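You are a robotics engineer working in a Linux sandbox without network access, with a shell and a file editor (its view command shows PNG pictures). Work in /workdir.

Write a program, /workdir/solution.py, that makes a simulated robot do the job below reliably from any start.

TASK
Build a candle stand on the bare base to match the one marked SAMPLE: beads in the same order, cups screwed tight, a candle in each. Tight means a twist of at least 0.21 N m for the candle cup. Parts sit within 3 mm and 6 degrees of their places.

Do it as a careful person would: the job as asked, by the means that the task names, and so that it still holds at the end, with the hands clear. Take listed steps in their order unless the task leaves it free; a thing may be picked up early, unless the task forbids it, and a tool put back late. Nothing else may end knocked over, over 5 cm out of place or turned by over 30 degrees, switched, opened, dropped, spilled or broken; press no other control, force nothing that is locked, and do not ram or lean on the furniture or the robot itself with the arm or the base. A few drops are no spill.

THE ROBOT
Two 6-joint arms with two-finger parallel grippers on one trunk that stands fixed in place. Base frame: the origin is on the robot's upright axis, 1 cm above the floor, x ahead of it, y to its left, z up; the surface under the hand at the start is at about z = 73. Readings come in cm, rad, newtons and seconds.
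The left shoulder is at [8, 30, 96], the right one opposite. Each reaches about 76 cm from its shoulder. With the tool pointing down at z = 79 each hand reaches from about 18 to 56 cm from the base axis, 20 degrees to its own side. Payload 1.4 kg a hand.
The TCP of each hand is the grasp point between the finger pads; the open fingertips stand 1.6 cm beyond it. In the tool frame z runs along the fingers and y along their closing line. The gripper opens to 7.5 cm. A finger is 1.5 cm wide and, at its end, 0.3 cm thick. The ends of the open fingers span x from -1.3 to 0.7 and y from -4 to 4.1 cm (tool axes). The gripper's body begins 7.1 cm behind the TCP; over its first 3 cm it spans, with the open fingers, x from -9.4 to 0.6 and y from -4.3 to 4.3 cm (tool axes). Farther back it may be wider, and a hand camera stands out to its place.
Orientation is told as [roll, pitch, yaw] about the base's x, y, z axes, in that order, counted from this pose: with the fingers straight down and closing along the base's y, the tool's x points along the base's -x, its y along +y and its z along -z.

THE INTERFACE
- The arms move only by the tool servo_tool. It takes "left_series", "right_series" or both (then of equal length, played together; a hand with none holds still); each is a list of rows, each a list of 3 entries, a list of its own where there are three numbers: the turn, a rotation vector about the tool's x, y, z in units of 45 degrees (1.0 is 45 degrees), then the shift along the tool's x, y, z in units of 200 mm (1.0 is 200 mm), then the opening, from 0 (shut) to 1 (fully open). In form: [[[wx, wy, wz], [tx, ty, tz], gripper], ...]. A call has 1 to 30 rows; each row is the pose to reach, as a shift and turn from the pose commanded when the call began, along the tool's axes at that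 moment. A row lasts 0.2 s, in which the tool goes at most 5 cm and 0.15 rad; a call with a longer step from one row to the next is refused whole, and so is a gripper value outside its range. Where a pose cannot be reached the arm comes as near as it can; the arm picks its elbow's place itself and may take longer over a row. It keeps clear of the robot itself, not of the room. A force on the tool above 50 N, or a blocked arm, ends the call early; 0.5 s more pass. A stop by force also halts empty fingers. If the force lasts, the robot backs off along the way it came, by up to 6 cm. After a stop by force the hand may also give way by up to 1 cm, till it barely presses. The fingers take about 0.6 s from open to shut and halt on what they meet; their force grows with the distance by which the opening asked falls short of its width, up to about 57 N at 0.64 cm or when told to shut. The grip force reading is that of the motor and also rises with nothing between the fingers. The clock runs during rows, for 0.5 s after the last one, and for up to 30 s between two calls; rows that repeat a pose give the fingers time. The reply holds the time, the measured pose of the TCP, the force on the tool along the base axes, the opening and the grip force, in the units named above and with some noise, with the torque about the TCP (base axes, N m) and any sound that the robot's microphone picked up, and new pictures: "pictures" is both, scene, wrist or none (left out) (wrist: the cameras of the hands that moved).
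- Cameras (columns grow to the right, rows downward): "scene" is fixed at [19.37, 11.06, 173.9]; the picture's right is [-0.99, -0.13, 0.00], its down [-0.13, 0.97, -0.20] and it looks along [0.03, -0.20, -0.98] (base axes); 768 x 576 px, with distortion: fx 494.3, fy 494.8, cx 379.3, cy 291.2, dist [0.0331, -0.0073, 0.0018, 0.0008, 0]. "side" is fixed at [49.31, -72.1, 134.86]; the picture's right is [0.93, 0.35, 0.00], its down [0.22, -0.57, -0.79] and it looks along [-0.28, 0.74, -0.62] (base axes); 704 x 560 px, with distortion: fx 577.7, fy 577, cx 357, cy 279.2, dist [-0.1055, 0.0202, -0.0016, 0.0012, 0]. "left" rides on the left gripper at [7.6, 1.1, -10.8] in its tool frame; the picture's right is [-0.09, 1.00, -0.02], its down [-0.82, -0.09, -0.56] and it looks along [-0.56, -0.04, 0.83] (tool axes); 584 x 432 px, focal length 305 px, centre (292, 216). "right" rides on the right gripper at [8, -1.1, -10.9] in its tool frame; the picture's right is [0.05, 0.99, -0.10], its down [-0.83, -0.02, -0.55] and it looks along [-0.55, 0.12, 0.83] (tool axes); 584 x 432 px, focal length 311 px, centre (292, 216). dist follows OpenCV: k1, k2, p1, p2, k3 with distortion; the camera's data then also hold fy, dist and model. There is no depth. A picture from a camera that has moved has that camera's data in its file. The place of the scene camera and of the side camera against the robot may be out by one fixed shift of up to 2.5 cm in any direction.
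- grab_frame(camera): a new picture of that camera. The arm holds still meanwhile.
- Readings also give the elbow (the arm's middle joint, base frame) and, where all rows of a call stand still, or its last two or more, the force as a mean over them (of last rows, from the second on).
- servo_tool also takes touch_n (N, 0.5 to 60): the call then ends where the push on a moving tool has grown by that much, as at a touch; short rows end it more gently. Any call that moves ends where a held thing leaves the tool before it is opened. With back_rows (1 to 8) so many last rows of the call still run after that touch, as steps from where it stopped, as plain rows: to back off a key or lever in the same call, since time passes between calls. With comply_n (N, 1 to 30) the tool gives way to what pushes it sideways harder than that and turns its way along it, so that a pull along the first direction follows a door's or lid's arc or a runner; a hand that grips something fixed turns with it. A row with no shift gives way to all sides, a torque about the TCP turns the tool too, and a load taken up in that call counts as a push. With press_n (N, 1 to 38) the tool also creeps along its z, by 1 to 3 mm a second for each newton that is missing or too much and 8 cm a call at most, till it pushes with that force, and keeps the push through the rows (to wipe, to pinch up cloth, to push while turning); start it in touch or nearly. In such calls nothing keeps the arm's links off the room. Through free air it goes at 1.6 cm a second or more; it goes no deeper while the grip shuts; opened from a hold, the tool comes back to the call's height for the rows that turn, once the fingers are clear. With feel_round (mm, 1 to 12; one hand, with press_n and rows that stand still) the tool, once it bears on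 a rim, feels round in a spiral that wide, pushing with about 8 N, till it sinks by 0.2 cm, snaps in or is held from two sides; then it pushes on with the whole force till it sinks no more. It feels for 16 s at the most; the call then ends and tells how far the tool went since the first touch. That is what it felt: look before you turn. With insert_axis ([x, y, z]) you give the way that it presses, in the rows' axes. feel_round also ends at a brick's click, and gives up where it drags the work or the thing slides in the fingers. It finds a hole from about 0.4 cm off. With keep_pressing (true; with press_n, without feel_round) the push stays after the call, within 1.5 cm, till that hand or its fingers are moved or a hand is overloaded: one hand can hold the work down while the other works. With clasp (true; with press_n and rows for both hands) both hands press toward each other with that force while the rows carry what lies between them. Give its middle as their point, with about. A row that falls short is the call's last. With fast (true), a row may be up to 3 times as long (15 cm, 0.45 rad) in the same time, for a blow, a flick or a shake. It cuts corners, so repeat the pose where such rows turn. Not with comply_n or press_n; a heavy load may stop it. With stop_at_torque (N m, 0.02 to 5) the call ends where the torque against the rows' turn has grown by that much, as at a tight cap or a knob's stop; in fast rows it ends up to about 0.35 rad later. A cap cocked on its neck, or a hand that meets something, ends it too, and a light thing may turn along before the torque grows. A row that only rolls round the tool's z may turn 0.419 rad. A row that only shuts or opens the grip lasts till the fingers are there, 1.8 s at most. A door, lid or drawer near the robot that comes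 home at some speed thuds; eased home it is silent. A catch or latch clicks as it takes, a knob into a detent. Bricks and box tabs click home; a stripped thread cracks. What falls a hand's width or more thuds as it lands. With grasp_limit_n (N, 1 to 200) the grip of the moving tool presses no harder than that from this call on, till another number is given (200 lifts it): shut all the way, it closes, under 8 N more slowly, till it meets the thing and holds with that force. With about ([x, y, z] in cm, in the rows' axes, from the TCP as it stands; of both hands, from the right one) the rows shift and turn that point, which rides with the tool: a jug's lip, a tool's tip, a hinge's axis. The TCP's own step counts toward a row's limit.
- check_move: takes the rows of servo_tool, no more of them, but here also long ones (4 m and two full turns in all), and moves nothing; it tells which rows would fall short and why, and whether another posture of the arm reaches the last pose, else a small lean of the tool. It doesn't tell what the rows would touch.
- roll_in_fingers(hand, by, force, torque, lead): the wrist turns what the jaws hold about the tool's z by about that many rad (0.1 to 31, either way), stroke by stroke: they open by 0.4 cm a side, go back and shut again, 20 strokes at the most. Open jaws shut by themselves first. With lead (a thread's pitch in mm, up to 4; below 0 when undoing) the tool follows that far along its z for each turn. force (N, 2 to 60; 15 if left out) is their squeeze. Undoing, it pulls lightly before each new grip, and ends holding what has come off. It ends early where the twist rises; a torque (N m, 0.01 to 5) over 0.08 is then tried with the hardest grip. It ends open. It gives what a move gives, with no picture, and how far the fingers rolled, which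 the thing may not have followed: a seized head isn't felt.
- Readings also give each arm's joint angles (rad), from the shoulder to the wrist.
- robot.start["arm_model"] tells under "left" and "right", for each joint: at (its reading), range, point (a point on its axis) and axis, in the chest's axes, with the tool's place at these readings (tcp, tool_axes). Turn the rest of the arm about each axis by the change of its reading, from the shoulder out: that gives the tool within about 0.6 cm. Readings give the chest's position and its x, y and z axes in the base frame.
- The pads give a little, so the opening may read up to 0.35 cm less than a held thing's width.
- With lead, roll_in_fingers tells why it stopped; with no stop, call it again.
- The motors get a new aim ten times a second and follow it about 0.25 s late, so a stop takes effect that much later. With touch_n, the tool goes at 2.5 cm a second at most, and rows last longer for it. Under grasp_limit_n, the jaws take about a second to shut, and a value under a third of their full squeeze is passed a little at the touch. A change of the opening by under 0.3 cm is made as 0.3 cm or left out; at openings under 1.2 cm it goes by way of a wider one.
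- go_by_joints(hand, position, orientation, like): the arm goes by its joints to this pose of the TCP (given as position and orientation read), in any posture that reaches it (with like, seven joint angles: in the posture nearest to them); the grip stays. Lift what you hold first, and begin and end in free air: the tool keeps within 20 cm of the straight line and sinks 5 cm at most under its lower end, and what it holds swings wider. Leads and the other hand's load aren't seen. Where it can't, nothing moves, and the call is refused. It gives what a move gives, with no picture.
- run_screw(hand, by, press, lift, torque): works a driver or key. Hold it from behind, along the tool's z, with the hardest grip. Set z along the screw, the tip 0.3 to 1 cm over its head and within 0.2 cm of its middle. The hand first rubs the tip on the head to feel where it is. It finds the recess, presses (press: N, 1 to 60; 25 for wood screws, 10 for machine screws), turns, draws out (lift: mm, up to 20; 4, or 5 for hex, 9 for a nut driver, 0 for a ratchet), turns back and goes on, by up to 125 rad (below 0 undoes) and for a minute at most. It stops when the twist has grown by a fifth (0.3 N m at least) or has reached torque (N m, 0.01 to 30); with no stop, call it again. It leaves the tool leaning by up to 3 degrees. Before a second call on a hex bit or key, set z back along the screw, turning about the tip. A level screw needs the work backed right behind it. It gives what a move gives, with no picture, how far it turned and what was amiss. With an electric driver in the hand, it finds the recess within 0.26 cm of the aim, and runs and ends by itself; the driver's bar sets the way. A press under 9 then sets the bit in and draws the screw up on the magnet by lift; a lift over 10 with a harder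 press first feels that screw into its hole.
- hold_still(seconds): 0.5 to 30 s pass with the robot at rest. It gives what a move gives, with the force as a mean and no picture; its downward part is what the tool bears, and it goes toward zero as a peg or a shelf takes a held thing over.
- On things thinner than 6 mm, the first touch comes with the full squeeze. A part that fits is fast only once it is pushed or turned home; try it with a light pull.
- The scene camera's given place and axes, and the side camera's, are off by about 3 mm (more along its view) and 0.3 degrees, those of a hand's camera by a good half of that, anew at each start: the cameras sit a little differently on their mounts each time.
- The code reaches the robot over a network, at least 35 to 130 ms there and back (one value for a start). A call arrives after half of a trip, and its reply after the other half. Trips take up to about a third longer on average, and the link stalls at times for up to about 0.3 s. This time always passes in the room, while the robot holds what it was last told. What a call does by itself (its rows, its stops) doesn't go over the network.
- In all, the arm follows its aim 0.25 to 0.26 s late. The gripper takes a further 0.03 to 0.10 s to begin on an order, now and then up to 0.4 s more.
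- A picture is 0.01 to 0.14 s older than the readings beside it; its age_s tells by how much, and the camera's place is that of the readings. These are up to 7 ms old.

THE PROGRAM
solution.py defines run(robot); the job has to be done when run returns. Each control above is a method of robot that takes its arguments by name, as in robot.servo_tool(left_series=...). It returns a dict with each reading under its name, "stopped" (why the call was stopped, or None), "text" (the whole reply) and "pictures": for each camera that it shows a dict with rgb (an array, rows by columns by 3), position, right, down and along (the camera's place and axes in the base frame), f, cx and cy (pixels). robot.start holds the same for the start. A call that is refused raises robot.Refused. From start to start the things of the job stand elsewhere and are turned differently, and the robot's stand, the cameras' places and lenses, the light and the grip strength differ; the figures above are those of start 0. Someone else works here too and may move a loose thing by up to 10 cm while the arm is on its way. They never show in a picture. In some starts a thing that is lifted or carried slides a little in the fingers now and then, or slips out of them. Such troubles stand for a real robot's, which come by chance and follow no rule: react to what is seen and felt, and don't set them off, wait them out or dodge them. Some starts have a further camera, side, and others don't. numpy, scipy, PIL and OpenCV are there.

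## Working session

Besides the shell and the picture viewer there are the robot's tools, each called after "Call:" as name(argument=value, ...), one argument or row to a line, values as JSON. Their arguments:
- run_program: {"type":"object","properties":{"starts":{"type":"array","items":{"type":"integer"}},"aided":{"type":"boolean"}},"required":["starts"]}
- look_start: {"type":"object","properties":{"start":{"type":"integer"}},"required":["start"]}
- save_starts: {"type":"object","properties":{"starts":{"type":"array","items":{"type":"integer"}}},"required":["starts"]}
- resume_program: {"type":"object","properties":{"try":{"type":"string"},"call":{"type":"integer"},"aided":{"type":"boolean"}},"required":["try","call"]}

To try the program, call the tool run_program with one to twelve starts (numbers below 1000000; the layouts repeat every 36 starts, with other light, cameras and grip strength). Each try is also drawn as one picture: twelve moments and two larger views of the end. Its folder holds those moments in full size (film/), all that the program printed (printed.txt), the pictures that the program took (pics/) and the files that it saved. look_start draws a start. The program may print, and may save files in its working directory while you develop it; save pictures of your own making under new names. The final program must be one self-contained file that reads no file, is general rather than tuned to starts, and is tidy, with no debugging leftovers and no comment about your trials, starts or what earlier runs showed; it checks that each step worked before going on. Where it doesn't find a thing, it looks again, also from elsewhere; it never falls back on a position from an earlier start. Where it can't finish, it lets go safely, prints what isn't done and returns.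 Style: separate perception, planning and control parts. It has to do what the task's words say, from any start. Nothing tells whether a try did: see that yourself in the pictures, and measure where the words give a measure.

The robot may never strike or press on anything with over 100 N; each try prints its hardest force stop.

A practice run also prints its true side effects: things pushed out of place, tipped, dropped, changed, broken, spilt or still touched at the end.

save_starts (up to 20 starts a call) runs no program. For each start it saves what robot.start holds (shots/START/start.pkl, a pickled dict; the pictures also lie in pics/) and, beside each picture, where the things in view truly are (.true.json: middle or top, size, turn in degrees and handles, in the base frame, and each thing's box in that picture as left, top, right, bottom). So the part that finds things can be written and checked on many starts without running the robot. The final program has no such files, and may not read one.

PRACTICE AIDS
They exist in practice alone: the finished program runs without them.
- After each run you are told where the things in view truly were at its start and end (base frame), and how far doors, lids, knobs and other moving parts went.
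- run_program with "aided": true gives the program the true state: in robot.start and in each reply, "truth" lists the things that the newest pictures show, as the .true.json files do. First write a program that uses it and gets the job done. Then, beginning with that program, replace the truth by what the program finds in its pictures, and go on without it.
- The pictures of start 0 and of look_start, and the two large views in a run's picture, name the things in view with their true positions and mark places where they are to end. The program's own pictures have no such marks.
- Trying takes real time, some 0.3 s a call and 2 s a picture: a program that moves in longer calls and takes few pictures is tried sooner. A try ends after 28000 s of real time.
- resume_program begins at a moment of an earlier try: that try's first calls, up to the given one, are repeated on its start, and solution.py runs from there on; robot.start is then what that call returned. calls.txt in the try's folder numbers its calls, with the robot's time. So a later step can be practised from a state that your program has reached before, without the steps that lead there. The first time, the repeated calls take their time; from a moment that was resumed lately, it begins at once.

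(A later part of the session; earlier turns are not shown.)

Call:
run_program(
  starts=[15,16,18,19,20,22,23,24,25,26,27,28],
  aided=true,
)

```text
start 15: the program ran to its end; ended at 1505 s after 843 calls; force stops 0; side effects: none; picture: runs/026_start15/film.png
truly, at the start (base frame, cm): bare stand base middle [44.1, -0.5, 79.3], turned -110.0 degrees; crystal bead middle [29.0, -18.4, 74.8], turned 84.0 degrees; pearl bead middle [47.5, 24.0, 74.8], turned -106.0 degrees; wax candle middle [54.3, -1.7, 77.1], turned 30.0 degrees; metal bead middle [43.8, -20.3, 74.8], turned 125.0 degrees; pearl bead middle [42.5, 19.0, 74.8], turned -83.0 degrees; crystal bead middle [54.2, 23.1, 74.8], turned -41.0 degrees; metal bead middle [56.6, 28.9, 74.8], turned 126.0 degrees; wax candle middle [29.5, -9.9, 77.1], turned -154.0 degrees; crystal bead middle [27.2, -25.8, 74.8], turned 120.0 degrees; pearl bead middle [37.7, 25.2, 74.8], turned -104.0 degrees; wax candle middle [36.4, -18.4, 77.1], turned 89.0 degrees; candle cup middle [32.7, 12.3, 75.0], turned 66.0 degrees; candle cup middle [31.4, 23.1, 75.0], turned -43.0 degrees; candle cup middle [24.5, 7.4, 75.0], turned -14.0 degrees
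truly, at the end (base frame, cm): 
Looking again: the crystal is not where it was.
Looking again: there is no room to put the metal down.
Done: the stand matches the sample.

start 16: the program ran to its end; ended at 1415 s after 821 calls; force stops 0; side effects: none; picture: runs/026_start16/film.png
truly, at the start (base frame, cm): bare stand base middle [45.0, -10.4, 78.9], turned -38.0 degrees; crystal bead middle [40.4, -37.0, 74.7], turned 9.0 degrees; pearl bead middle [41.6, 5.1, 74.7], turned 155.0 degrees; wax candle middle [58.5, -34.2, 76.8], turned -175.0 degrees; metal bead middle [57.4, -5.6, 74.7], turned -3.0 degrees; pearl bead middle [57.5, -25.5, 74.7], turned -96.0 degrees; crystal bead middle [49.6, 23.0, 74.7], turned -1.0 degrees; metal bead middle [69.0, -3.7, 74.7], turned 16.0 degrees; wax candle middle [53.8, -39.8, 76.8], turned 6.0 degrees; crystal bead middle [30.3, 18.7, 74.7], turned -171.0 degrees; pearl bead middle [53.9, 13.0, 74.7], turned 171.0 degrees; wax candle middle [46.7, -28.0, 76.8], turned -29.0 degrees; candle cup middle [64.0, -13.1, 74.9], turned 159.0 degrees; candle cup middle [67.9, -25.7, 74.9], turned -173.0 degrees; candle cup middle [38.4, 13.1, 74.9], turned -160.0 degrees; earring box middle [39.8, 38.1, 76.7], turned -113.0 degrees
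truly, at the end (base frame, cm): bare stand base middle [42.9, -11.6, 78.9], turned -54.0 degrees; crystal bead middle [47.7, -18.2, 76.3], turned 38.0 degrees; pearl bead middle [47.7, -18.2, 78.4], turned -170.0 degrees; wax candle middle [43.0, -11.6, 87.8], turned -39.0 degrees; metal bead middle [43.0, -11.6, 76.3], turned -12.0 degrees; pearl bead middle [38.2, -5.0, 78.4], turned -133.0 degrees; crystal bead middle [43.0, -11.6, 80.4], turned -20.0 degrees; metal bead middle [42.9, -11.6, 82.4], turned 24.0 degrees; wax candle middle [38.1, -5.0, 83.7], turned 100.0 degrees; crystal bead middle [38.2, -5.1, 76.3], turned -163.0 degrees; pearl bead middle [43.0, -11.7, 78.4], turned -123.0 degrees; wax candle middle [47.7, -18.2, 83.7], turned -16.0 degrees; candle cup middle [38.2, -5.0, 80.6], turned -138.0 degrees; candle cup middle [42.9, -11.6, 84.7], turned -120.0 degrees; candle cup middle [47.7, -18.2, 80.6], turned -152.0 degrees; earring box middle [39.8, 38.1, 76.7], turned -113.0 degrees
truly, parts that move: pink mailer right wall top turns from 90 (shut) to 0 (open) degrees: 0 at the start, 0 to 0 on the way, 0 at the end; pink mailer right front ear turns from 90 (shut) to 0 (open) degrees: -0 at the start, -0 to -0 on the way, -0 at the end; pink mailer right inner wall turns from 90 (shut) to 0 (open) degrees: 0 at the start, 0 to 0 on the way, 0 at the end
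Done: the stand matches the sample.

start 18: the program ran to its end; ended at 1389 s after 787 calls; force stops 0; side effects: none; picture: runs/026_start18/film.png
truly, at the start (base frame, cm): bare stand base middle [48.6, 1.3, 80.2], turned -95.0 degrees; crystal bead middle [37.3, 35.9, 76.0], turned -36.0 degrees; pearl bead middle [43.6, 46.8, 76.0], turned -121.0 degrees; wax candle middle [33.0, -9.5, 78.1], turned -114.0 degrees; metal bead middle [37.6, 18.7, 76.0], turned 135.0 degrees; pearl bead middle [46.5, -17.0, 76.0], turned -175.0 degrees; crystal bead middle [41.6, 26.3, 76.0], turned 113.0 degrees; metal bead middle [47.4, 28.5, 76.0], turned -164.0 degrees; wax candle middle [61.0, -10.0, 78.1], turned -77.0 degrees; crystal bead middle [33.1, -1.3, 76.0], turned 32.0 degrees; pearl bead middle [56.4, 22.1, 76.0], turned 137.0 degrees; wax candle middle [60.7, 11.0, 78.1], turned 50.0 degrees; candle cup middle [47.8, 22.0, 76.2], turned -20.0 degrees; candle cup middle [38.7, 9.0, 76.2], turned 88.0 degrees; candle cup middle [65.5, 29.0, 76.2], turned 142.0 degrees; earring box middle [42.7, 55.4, 75.8], turned -65.0 degrees
truly, at the end (base frame, cm): bare stand base middle [39.8, -13.0, 80.2], turned -105.0 degrees; crystal bead middle [39.7, -13.0, 81.8], turned -33.0 degrees; pearl bead middle [39.7, -13.0, 79.7], turned -74.0 degrees; wax candle middle [37.6, -21.0, 85.1], turned 163.0 degrees; metal bead middle [39.7, -13.0, 77.6], turned 166.0 degrees; pearl bead middle [37.7, -20.9, 79.7], turned 168.0 degrees; crystal bead middle [41.9, -5.0, 77.6], turned 138.0 degrees; metal bead middle [39.7, -13.1, 83.8], turned -150.0 degrees; wax candle middle [41.9, -5.0, 85.1], turned -32.0 degrees; crystal bead middle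 [37.7, -20.9, 77.6], turned -13.0 degrees; pearl bead middle [41.8, -5.1, 79.7], turned 90.0 degrees; wax candle middle [39.8, -13.0, 89.2], turned 5.0 degrees; candle cup middle [41.9, -5.0, 82.0], turned -17.0 degrees; candle cup middle [37.6, -21.0, 82.0], turned 148.0 degrees; candle cup middle [39.8, -13.0, 86.1], turned 77.0 degrees; earring box middle [42.7, 55.4, 75.8], turned -65.0 degrees
Done: the stand matches the sample.

start 19: the program ran to its end; ended at 1477 s after 822 calls; force stops 0; side effects: none; picture: runs/026_start19/film.png
truly, at the start (base frame, cm): bare stand base middle [33.0, -8.0, 78.9], turned 30.0 degrees; crystal bead middle [25.4, 10.5, 74.6], turned -124.0 degrees; pearl bead middle [20.1, 16.7, 74.6], turned 67.0 degrees; wax candle middle [53.3, -16.6, 76.8], turned 71.0 degrees; metal bead middle [39.8, 4.2, 74.6], turned -179.0 degrees; pearl bead middle [18.9, 7.8, 74.6], turned 179.0 degrees; crystal bead middle [38.6, 18.6, 74.6], turned -119.0 degrees; metal bead middle [30.9, 8.0, 74.6], turned -91.0 degrees; wax candle middle [60.0, -17.6, 76.8], turned -76.0 degrees; crystal bead middle [46.2, 13.3, 74.6], turned 100.0 degrees; pearl bead middle [46.4, 30.7, 74.6], turned 42.0 degrees; wax candle middle [49.8, -10.1, 76.8], turned 170.0 degrees; candle cup middle [36.1, 14.3, 74.8], turned 97.0 degrees; candle cup middle [36.9, 26.3, 74.8], turned -121.0 degrees; candle cup middle [42.4, -20.1, 74.8], turned -125.0 degrees; earring box middle [25.5, 52.8, 74.4], turned -52.0 degrees
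truly, at the end (base frame, cm): bare stand base middle [31.5, -2.8, 78.9], turned -42.0 degrees; crystal bead middle [25.3, 2.8, 76.3], turned -173.0 degrees; pearl bead middle [37.7, -8.6, 78.4], turned -126.0 degrees; wax candle middle [37.7, -8.5, 83.9], turned 136.0 degrees; metal bead middle [31.5, -2.8, 82.6], turned 102.0 degrees; pearl bead middle [25.2, 2.8, 78.4], turned 80.0 degrees; crystal bead middle [37.7, -8.4, 76.3], turned 49.0 degrees; metal bead middle [31.4, -2.8, 76.3], turned 179.0 degrees; wax candle middle [31.5, -2.8, 88.1], turned 3.0 degrees; crystal bead middle [31.5, -2.8, 80.5], turned -7.0 degrees; pearl bead middle [31.5, -2.8, 78.4], turned -93.0 degrees; wax candle middle [25.3, 2.8, 83.9], turned 161.0 degrees; candle cup middle [37.7, -8.5, 80.7], turned 30.0 degrees; candle cup middle [31.5, -2.8, 84.9], turned 140.0 degrees; candle cup middle [25.3, 2.8, 80.7], turned 33.0 degrees; earring box middle [25.5, 52.8, 74.4], turned -52.0 degrees
Done: the stand matches the sample.

start 20: the program ran to its end; ended at 1347 s after 749 calls; force stops 0; side effects: none; picture: runs/026_start20/film.png
truly, at the start (base frame, cm): bare stand base middle [54.7, -10.0, 79.3], turned -113.0 degrees; crystal bead middle [62.1, -24.6, 74.9], turned 131.0 degrees; pearl bead middle [47.1, 8.3, 74.9], turned 61.0 degrees; wax candle middle [50.7, -29.9, 77.2], turned -23.0 degrees; metal bead middle [57.0, 11.6, 74.9], turned 172.0 degrees; pearl bead middle [59.9, -34.8, 74.9], turned -54.0 degrees; crystal bead middle [34.3, 3.7, 74.9], turned -132.0 degrees; metal bead middle [51.9, 22.8, 74.9], turned -76.0 degrees; wax candle middle [41.4, -18.8, 77.2], turned 40.0 degrees; crystal bead middle [40.8, 18.9, 74.9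], turned -177.0 degrees; pearl bead middle [41.0, 1.5, 74.9], turned -33.0 degrees; wax candle middle [41.7, -6.2, 77.2], turned -79.0 degrees; candle cup middle [32.5, 19.2, 75.2], turned -23.0 degrees; candle cup middle [50.8, 2.3, 75.2], turned 15.0 degrees; candle cup middle [44.4, -26.2, 75.2], turned -78.0 degrees; earring box middle [39.6, 43.8, 74.7], turned -19.0 degrees
truly, at the end (base frame, cm): bare stand base middle [40.1, 29.8, 79.3], turned -178.0 degrees; crystal bead middle [40.1, 29.8, 80.9], turned 157.0 degrees; pearl bead middle [48.5, 30.1, 78.8], turned 84.0 degrees; wax candle middle [40.2, 29.8, 88.6], turned 65.0 degrees; metal bead middle [40.1, 29.8, 83.0], turned -70.0 degrees; pearl bead middle [40.1, 29.8, 78.8], turned 100.0 degrees; crystal bead middle [48.6, 30.2, 76.7], turned -93.0 degrees; metal bead middle [40.1, 29.8, 76.7], turned -40.0 degrees; wax candle middle [48.6, 30.1, 84.3], turned 113.0 degrees; crystal bead middle [31.6, 29.5, 76.7], turned 130.0 degrees; pearl bead middle [31.6, 29.5, 78.8], turned -109.0 degrees; wax candle middle [31.7, 29.6, 84.3], turned 27.0 degrees; candle cup middle [31.7, 29.5, 81.1], turned -6.0 degrees; candle cup middle [48.6, 30.1, 81.1], turned -44.0 degrees; candle cup middle [40.1, 29.8, 85.4], turned -76.0 degrees; earring box middle [39.6, 43.8, 74.7], turned -19.0 degrees
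truly, parts that move: pink mailer right front ear turns from 90 (shut) to 0 (open) degrees: -0 at the start, -0 to -0 on the way, -0 at the end
Done: the stand matches the sample.

start 22: the program ran to its end; ended at 1135 s after 648 calls; force stops 0; side effects: none; picture: runs/026_start22/film.png
truly, at the start (base frame, cm): bare stand base middle [35.9, 10.3, 79.2], turned -172.0 degrees; crystal bead middle [32.2, 17.1, 74.6], turned 175.0 degrees; pearl bead middle [41.0, 25.1, 74.6], turned 23.0 degrees; wax candle middle [44.4, 0.0, 76.9], turned -133.0 degrees; metal bead middle [40.0, -16.2, 74.6], turned 21.0 degrees; pearl bead middle [31.0, 28.8, 74.6], turned 112.0 degrees; crystal bead middle [47.9, 4.1, 74.6], turned -70.0 degrees; metal bead middle [52.9, 20.8, 74.6], turned 149.0 degrees; wax candle middle [53.9, -12.0, 76.9], turned -131.0 degrees; crystal bead middle [38.3, 30.6, 74.6], turned -163.0 degrees; pearl bead middle [26.9, 26.5, 74.6], turned -176.0 degrees; wax candle middle [33.4, -7.5, 76.9], turned -57.0 degrees; candle cup middle [45.9, 31.4, 74.9], turned 106.0 degrees; candle cup middle [40.8, 47.1, 74.9], turned 60.0 degrees; candle cup middle [55.1, 4.4, 74.9], turned 155.0 degrees; earring box middle [29.4, 60.7, 74.4], turned -42.0 degrees
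truly, at the end (base frame, cm): bare stand base middle [36.0, 10.0, 79.2], turned -168.0 degrees; crystal bead middle [27.4, 8.1, 76.4], turned 41.0 degrees; pearl bead middle [36.0, 10.0, 78.6], turned 1.0 degrees; wax candle middle [44.6, 11.8, 84.3], turned -60.0 degrees; metal bead middle [36.0, 10.0, 83.0], turned 118.0 degrees; pearl bead middle [44.6, 11.8, 78.6], turned 93.0 degrees; crystal bead middle [36.0, 10.0, 80.8], turned -129.0 degrees; metal bead middle [36.0, 10.0, 76.4], turned 162.0 degrees; wax candle middle [36.0, 10.0, 88.7], turned -39.0 degrees; crystal bead middle [44.5, 11.8, 76.4], turned -157.0 degrees; pearl bead middle [27.4, 8.2, 78.6], turned 109.0 degrees; wax candle middle [27.4, 8.3, 84.3], turned -49.0 degrees; candle cup middle [44.5, 11.8, 81.0], turned 76.0 degrees; candle cup middle [27.4, 8.2, 81.0], turned -73.0 degrees; candle cup middle [36.0, 10.0, 85.4], turned 165.0 degrees; earring box middle [29.4, 60.7, 74.4], turned -42.0 degrees
Done: the stand matches the sample.

start 23: the program ran to its end; ended at 1027 s after 594 calls; force stops 0; side effects: cs base hangs over the edge; picture: runs/026_start23/film.png
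truly, at the start (base frame, cm): bare stand base middle [52.5, 1.1, 79.4], turned -88.0 degrees; crystal bead middle [39.8, 21.2, 75.2], turned -2.0 degrees; pearl bead middle [35.2, 37.6, 75.2], turned 120.0 degrees; wax candle middle [36.3, -6.8, 77.3], turned -107.0 degrees; metal bead middle [42.5, 30.1, 75.2], turned 61.0 degrees; pearl bead middle [33.8, 42.7, 75.2], turned 147.0 degrees; crystal bead middle [58.8, 26.5, 75.2], turned -44.0 degrees; metal bead middle [65.9, -9.2, 75.2], turned -18.0 degrees; wax candle middle [38.9, -23.4, 77.3], turned -152.0 degrees; crystal bead middle [35.0, 26.2, 75.2], turned 9.0 degrees; pearl bead middle [49.9, -14.1, 75.2], turned -105.0 degrees; wax candle middle [62.4, -19.7, 77.3], turned 140.0 degrees; candle cup middle [66.2, 2.8, 75.4], turned 176.0 degrees; candle cup middle [31.5, 10.6, 75.4], turned 46.0 degrees; candle cup middle [44.0, 17.1, 75.4], turned -28.0 degrees
truly, at the end (base frame, cm): bare stand base middle [33.5, 3.0, 79.4], turned -128.0 degrees; crystal bead middle [38.5, 9.5, 76.8], turned 22.0 degrees; pearl bead middle [28.5, -3.4, 78.9], turned 118.0 degrees; wax candle middle [36.3, -6.8, 77.3], turned -107.0 degrees; metal bead middle [33.6, 3.0, 76.8], turned 44.0 degrees; pearl bead middle [63.0, -12.9, 75.5], turned 84.0 degrees; crystal bead middle [33.5, 3.1, 80.9], turned 16.0 degrees; metal bead middle [41.1, 9.7, 76.8], turned -24.0 degrees; wax candle middle [38.9, -23.4, 77.3], turned -152.0 degrees; crystal bead middle [28.5, -3.5, 76.8], turned -29.0 degrees; pearl bead middle [33.5, 3.1, 78.9], turned -148.0 degrees; wax candle middle [62.4, -19.7, 77.3], turned 140.0 degrees; candle cup middle [66.2, 2.8, 75.4], turned 176.0 degrees; candle cup middle [27.6, 12.2,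 75.4], turned 13.0 degrees; candle cup middle [42.8, 18.8, 75.4], turned -57.0 degrees; earring box middle [32.4, 56.3, 75.0], turned -47.0 degrees
Looking again: the metal is not where it was.
Looking again: no metal was found.
Looking again: no metal was found.
Looking again: no metal was found.
Looking again: no metal was found.
Not done: metal (rod 2), cup (rod 1), tighten (rod 1), cup (rod 3), tighten (rod 3), cup (rod 2), tighten (rod 2), candle (rod 1), candle (rod 3), candle (rod 2).

start 24: the program ran to its end; ended at 1380 s after 778 calls; force stops 0; side effects: none; picture: runs/026_start24/film.png
truly, at the start (base frame, cm): bare stand base middle [47.9, 3.9, 78.8], turned -70.0 degrees; crystal bead middle [65.9, 7.7, 74.4], turned -82.0 degrees; pearl bead middle [29.9, 27.2, 74.4], turned -103.0 degrees; wax candle middle [47.3, -12.9, 76.6], turned 28.0 degrees; metal bead middle [46.6, -19.6, 74.4], turned 119.0 degrees; pearl bead middle [63.3, 19.6, 74.4], turned 59.0 degrees; crystal bead middle [41.5, 36.5, 74.4], turned 76.0 degrees; metal bead middle [67.9, 0.7, 74.4], turned -59.0 degrees; wax candle middle [38.6, -5.1, 76.6], turned -77.0 degrees; crystal bead middle [54.5, 37.8, 74.4], turned -70.0 degrees; pearl bead middle [51.0, 18.1, 74.4], turned 28.0 degrees; wax candle middle [36.5, 15.4, 76.6], turned 180.0 degrees; candle cup middle [38.3, -10.7, 74.6], turned -1.0 degrees; candle cup middle [41.9, 27.6, 74.6], turned 158.0 degrees; candle cup middle [32.3, 1.2, 74.6], turned -69.0 degrees
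truly, at the end (base frame, cm): bare stand base middle [39.1, 11.9, 78.8], turned -67.0 degrees; crystal bead middle [39.1, 12.0, 80.4], turned -31.0 degrees; pearl bead middle [42.3, 4.1, 78.2], turned -146.0 degrees; wax candle middle [39.1, 12.0, 88.1], turned 5.0 degrees; metal bead middle [39.1, 12.0, 76.1], turned -9.0 degrees; pearl bead middle [39.1, 12.0, 78.2], turned -48.0 degrees; crystal bead middle [42.4, 4.2, 76.1], turned 31.0 degrees; metal bead middle [39.0, 11.9, 82.5], turned -5.0 degrees; wax candle middle [35.8, 19.8, 83.8], turned -19.0 degrees; crystal bead middle [35.8, 19.9, 76.1], turned -7.0 degrees; pearl bead middle [35.7, 19.8, 78.2], turned 69.0 degrees; wax candle middle [42.4, 4.1, 83.8], turned -174.0 degrees; candle cup middle [39.1, 11.9, 84.9], turned -10.0 degrees; candle cup middle [42.4, 4.1, 80.6], turned -40.0 degrees; candle cup middle [35.8, 19.8, 80.6], turned -150.0 degrees; earring box middle [41.8, 55.8, 75.6], turned -136.0 degrees
Looking again: the metal is not where it was.
Done: the stand matches the sample.

start 25: the program ran to its end; ended at 1592 s after 860 calls; force stops 0; side effects: none; picture: runs/026_start25/film.png
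truly, at the start (base frame, cm): bare stand base middle [42.1, -8.8, 79.8], turned -21.0 degrees; crystal bead middle [39.5, 14.8, 75.3], turned -82.0 degrees; pearl bead middle [37.8, 20.5, 75.3], turned -78.0 degrees; wax candle middle [33.0, 5.9, 77.6], turned 35.0 degrees; metal bead middle [54.6, 23.6, 75.3], turned 109.0 degrees; pearl bead middle [37.8, -26.6, 75.3], turned 2.0 degrees; crystal bead middle [43.0, 4.2, 75.3], turned -82.0 degrees; metal bead middle [25.1, -2.8, 75.3], turned -10.0 degrees; wax candle middle [21.3, -21.8, 77.6], turned 104.0 degrees; crystal bead middle [46.0, -2.1, 75.3], turned 137.0 degrees; pearl bead middle [61.1, 16.7, 75.3], turned 137.0 degrees; wax candle middle [38.3, -35.2, 77.6], turned 166.0 degrees; candle cup middle [47.5, 10.5, 75.6], turned 73.0 degrees; candle cup middle [29.9, 16.1, 75.6], turned 7.0 degrees; candle cup middle [31.4, -23.9, 75.6], turned -164.0 degrees; earring box middle [45.7, 46.5, 75.1], turned -52.0 degrees
truly, at the end (base frame, cm): bare stand base middle [41.4, -10.3, 79.8], turned -31.0 degrees; crystal bead middle [41.5, -10.3, 81.4], turned -26.0 degrees; pearl bead middle [34.2, -5.8, 79.2], turned -25.0 degrees; wax candle middle [34.2, -5.8, 84.9], turned 22.0 degrees; metal bead middle [41.4, -10.3, 83.5], turned 112.0 degrees; pearl bead middle [48.8, -14.8, 79.2], turned 14.0 degrees; crystal bead middle [34.1, -5.8, 77.1], turned -25.0 degrees; metal bead middle [41.5, -10.2, 77.1], turned -66.0 degrees; wax candle middle [41.4, -10.3, 89.1], turned 107.0 degrees; crystal bead middle [48.8, -14.7, 77.1], turned 137.0 degrees; pearl bead middle [41.5, -10.2, 79.2], turned 14.0 degrees; wax candle middle [48.8, -14.8, 84.9], turned 165.0 degrees; candle cup middle [41.4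, -10.3, 85.9], turned 33.0 degrees; candle cup middle [34.1, -5.8, 81.6], turned 162.0 degrees; candle cup middle [48.8, -14.7, 81.6], turned 105.0 degrees; earring box middle [45.7, 46.5, 75.1], turned -52.0 degrees
Looking again: the fingers missed the metal.
Done: the stand matches the sample.

start 26: the program ran to its end; ended at 1275 s after 705 calls; force stops 0; side effects: none; picture: runs/026_start26/film.png
truly, at the start (base frame, cm): bare stand base middle [43.3, 16.4, 79.6], turned -89.0 degrees; crystal bead middle [54.5, 44.8, 75.1], turned -164.0 degrees; pearl bead middle [28.9, 11.0, 75.1], turned -45.0 degrees; wax candle middle [57.3, -8.7, 77.4], turned 146.0 degrees; metal bead middle [48.7, 37.6, 75.1], turned 30.0 degrees; pearl bead middle [50.1, -1.3, 75.1], turned -75.0 degrees; crystal bead middle [27.2, 33.1, 75.1], turned -142.0 degrees; metal bead middle [35.9, 23.1, 75.1], turned 92.0 degrees; wax candle middle [52.1, -8.0, 77.4], turned -121.0 degrees; crystal bead middle [39.1, -8.6, 75.1], turned 95.0 degrees; pearl bead middle [54.9, 16.9, 75.1], turned 179.0 degrees; wax candle middle [44.9, -8.6, 77.4], turned -174.0 degrees; candle cup middle [32.6, 15.5, 75.3], turned -149.0 degrees; candle cup middle [56.9, 9.9, 75.3], turned -76.0 degrees; candle cup middle [33.7, 34.4, 75.3], turned -106.0 degrees; earring box middle [34.2, 60.3, 74.8], turned -124.0 degrees
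truly, at the end (base frame, cm): bare stand base middle [43.3, 16.6, 79.6], turned -87.0 degrees; crystal bead middle [42.8, 25.2, 76.9], turned 68.0 degrees; pearl bead middle [43.7, 7.9, 79.0], turned 13.0 degrees; wax candle middle [43.3, 16.6, 89.1], turned -125.0 degrees; metal bead middle [43.2, 16.5, 83.4], turned 1.0 degrees; pearl bead middle [43.2, 16.5, 79.0], turned 45.0 degrees; crystal bead middle [43.6, 7.9, 76.9], turned 150.0 degrees; metal bead middle [43.2, 16.5, 76.9], turned 57.0 degrees; wax candle middle [42.8, 25.3, 84.8], turned 140.0 degrees; crystal bead middle [43.2, 16.5, 81.2], turned -157.0 degrees; pearl bead middle [42.8, 25.2, 79.0], turned 138.0 degrees; wax candle middle [43.7, 7.9, 84.8], turned -178.0 degrees; candle cup middle [42.8, 25.3, 81.5], turned 108.0 degrees; candle cup middle [43.3, 16.6, 85.8], turned 121.0 degrees; candle cup middle [43.7, 7.9, 81.5], turned 32.0 degrees; earring box middle [34.2, 60.3, 74.8], turned -124.0 degrees
Done: the stand matches the sample.

start 27: the program ran to its end; ended at 1265 s after 712 calls; force stops 0; side effects: none; picture: runs/026_start27/film.png
truly, at the start (base frame, cm): bare stand base middle [40.2, 10.8, 78.7], turned -70.0 degrees; crystal bead middle [26.7, 39.9, 74.5], turned 162.0 degrees; pearl bead middle [52.2, 18.1, 74.5], turned -163.0 degrees; wax candle middle [34.2, -22.1, 76.6], turned -159.0 degrees; metal bead middle [49.4, 37.3, 74.5], turned -105.0 degrees; pearl bead middle [30.6, 23.9, 74.5], turned -128.0 degrees; crystal bead middle [25.9, 22.4, 74.5], turned 76.0 degrees; metal bead middle [25.1, 9.9, 74.5], turned 93.0 degrees; wax candle middle [51.2, 11.0, 76.6], turned 163.0 degrees; crystal bead middle [27.1, 3.0, 74.5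], turned 33.0 degrees; pearl bead middle [57.7, 22.1, 74.5], turned 90.0 degrees; wax candle middle [60.3, -11.1, 76.6], turned 179.0 degrees; candle cup middle [39.8, -12.4, 74.7], turned -107.0 degrees; candle cup middle [58.1, 9.7, 74.7], turned 53.0 degrees; candle cup middle [34.3, 6.4, 74.7], turned 128.0 degrees
truly, at the end (base frame, cm): bare stand base middle [40.5, 10.4, 78.7], turned -70.0 degrees; crystal bead middle [37.6, 18.1, 76.1], turned 132.0 degrees; pearl bead middle [37.6, 18.1, 78.2], turned -170.0 degrees; wax candle middle [37.6, 18.0, 83.5], turned -111.0 degrees; metal bead middle [40.4, 10.4, 82.2], turned -55.0 degrees; pearl bead middle [43.3, 2.8, 78.2], turned 165.0 degrees; crystal bead middle [43.3, 2.7, 76.1], turned -15.0 degrees; metal bead middle [40.4, 10.3, 76.1], turned 141.0 degrees; wax candle middle [43.3, 2.7, 83.5], turned 179.0 degrees; crystal bead middle [40.4, 10.4, 80.2], turned 54.0 degrees; pearl bead middle [40.4, 10.4, 78.2], turned -20.0 degrees; wax candle middle [40.5, 10.4, 87.6], turned -138.0 degrees; candle cup middle [37.6, 18.1, 80.4], turned -5.0 degrees; candle cup middle [40.5, 10.4, 84.5], turned -167.0 degrees; candle cup middle [43.3, 2.7, 80.4], turned 38.0 degrees; earring box middle [25.8, 59.2, 74.3], turned -103.0 degrees
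Done: the stand matches the sample.

start 28: the program ran to its end; ended at 1285 s after 733 calls; force stops 0; side effects: none; picture: runs/026_start28/film.png
truly, at the start (base frame, cm): bare stand base middle [42.7, -6.7, 79.4], turned -93.0 degrees; crystal bead middle [59.7, 1.0, 75.1], turned 92.0 degrees; pearl bead middle [33.9, 18.0, 75.1], turned -175.0 degrees; wax candle middle [65.2, -22.1, 77.3], turned 156.0 degrees; metal bead middle [29.0, 3.5, 75.1], turned -19.0 degrees; pearl bead middle [50.1, 4.2, 75.1], turned 2.0 degrees; crystal bead middle [34.5, -1.2, 75.1], turned 145.0 degrees; metal bead middle [53.6, 14.9, 75.1], turned 131.0 degrees; wax candle middle [58.7, -14.3, 77.3], turned 130.0 degrees; crystal bead middle [34.7, 23.9, 75.1], turned -105.0 degrees; pearl bead middle [52.2, -5.0, 75.1], turned 31.0 degrees; wax candle middle [47.6, -25.1, 77.3], turned -150.0 degrees; candle cup middle [31.4, -21.1, 75.3], turned 47.0 degrees; candle cup middle [43.4, 9.6, 75.3], turned 16.0 degrees; candle cup middle [23.2, -25.9, 75.3], turned -178.0 degrees
truly, at the end (base frame, cm): bare stand base middle [41.1, -14.2, 79.4], turned -102.0 degrees; crystal bead middle [41.1, -14.3, 81.0], turned 73.0 degrees; pearl bead middle [42.9, -6.1, 78.9], turned 122.0 degrees; wax candle middle [41.1, -14.3, 88.6], turned -157.0 degrees; metal bead middle [41.1, -14.3, 76.8], turned -50.0 degrees; pearl bead middle [41.1, -14.3, 78.9], turned 90.0 degrees; crystal bead middle [39.4, -22.5, 76.8], turned 84.0 degrees; metal bead middle [41.1, -14.3, 83.0], turned -171.0 degrees; wax candle middle [42.9, -6.0, 84.4], turned -18.0 degrees; crystal bead middle [42.9, -6.0, 76.8], turned 180.0 degrees; pearl bead middle [39.4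, -22.5, 78.9], turned -89.0 degrees; wax candle middle [39.4, -22.5, 84.4], turned -144.0 degrees; candle cup middle [42.8, -6.1, 81.2], turned -161.0 degrees; candle cup middle [41.1, -14.2, 85.4], turned -89.0 degrees; candle cup middle [39.3, -22.4, 81.2], turned 56.0 degrees; earring box middle [39.7, 48.5, 74.8], turned -38.0 degrees
Done: the stand matches the sample.
```

```bash
cd /workdir && ls && wc -l src/* && ls runs | tail -20 && cat dev/sb.py
```

```text
dev
pics
runs
shots
solution.py
src
start0
view
   180 src/a_geometry.py
   185 src/b_shapes.py
   240 src/c_pictures.py
   132 src/d1_calibration.py
   451 src/d2_scene.py
   392 src/e_planning.py
    73 src/f_motion.py
   457 src/g_arm.py
   201 src/h_job.py
  2311 total
021_start77
022_start16
022_start17
022_start18
022_start4
023_start0
024_start4
025_start17
026_start15
026_start16
026_start18
026_start19
026_start20
026_start22
026_start23
026_start24
026_start25
026_start26
026_start27
026_start28
import sys,glob
n=int(sys.argv[2]) if len(sys.argv)>2 else 5
for d in sorted(glob.glob('runs/%s'%sys.argv[1])):
    L=open(d+'/out.txt').read().split('\n'); print('==',d); last=None
    for k,l in enumerate(L):
        if l.startswith(('SETBACK','Traceback')):
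            if l==last: continue
            last=l
            head=[x for x in L[:k] if x.startswith(('ADD','FETCH','BASE','SURVEY'))]
            print('--',head[-1][:150] if head else '')
            print('\n'.join(x[:170] for x in L[max(k-n,0):k+1] if not x.startswith(('ADD','FETCH','BASE','SURVEY'))))
```

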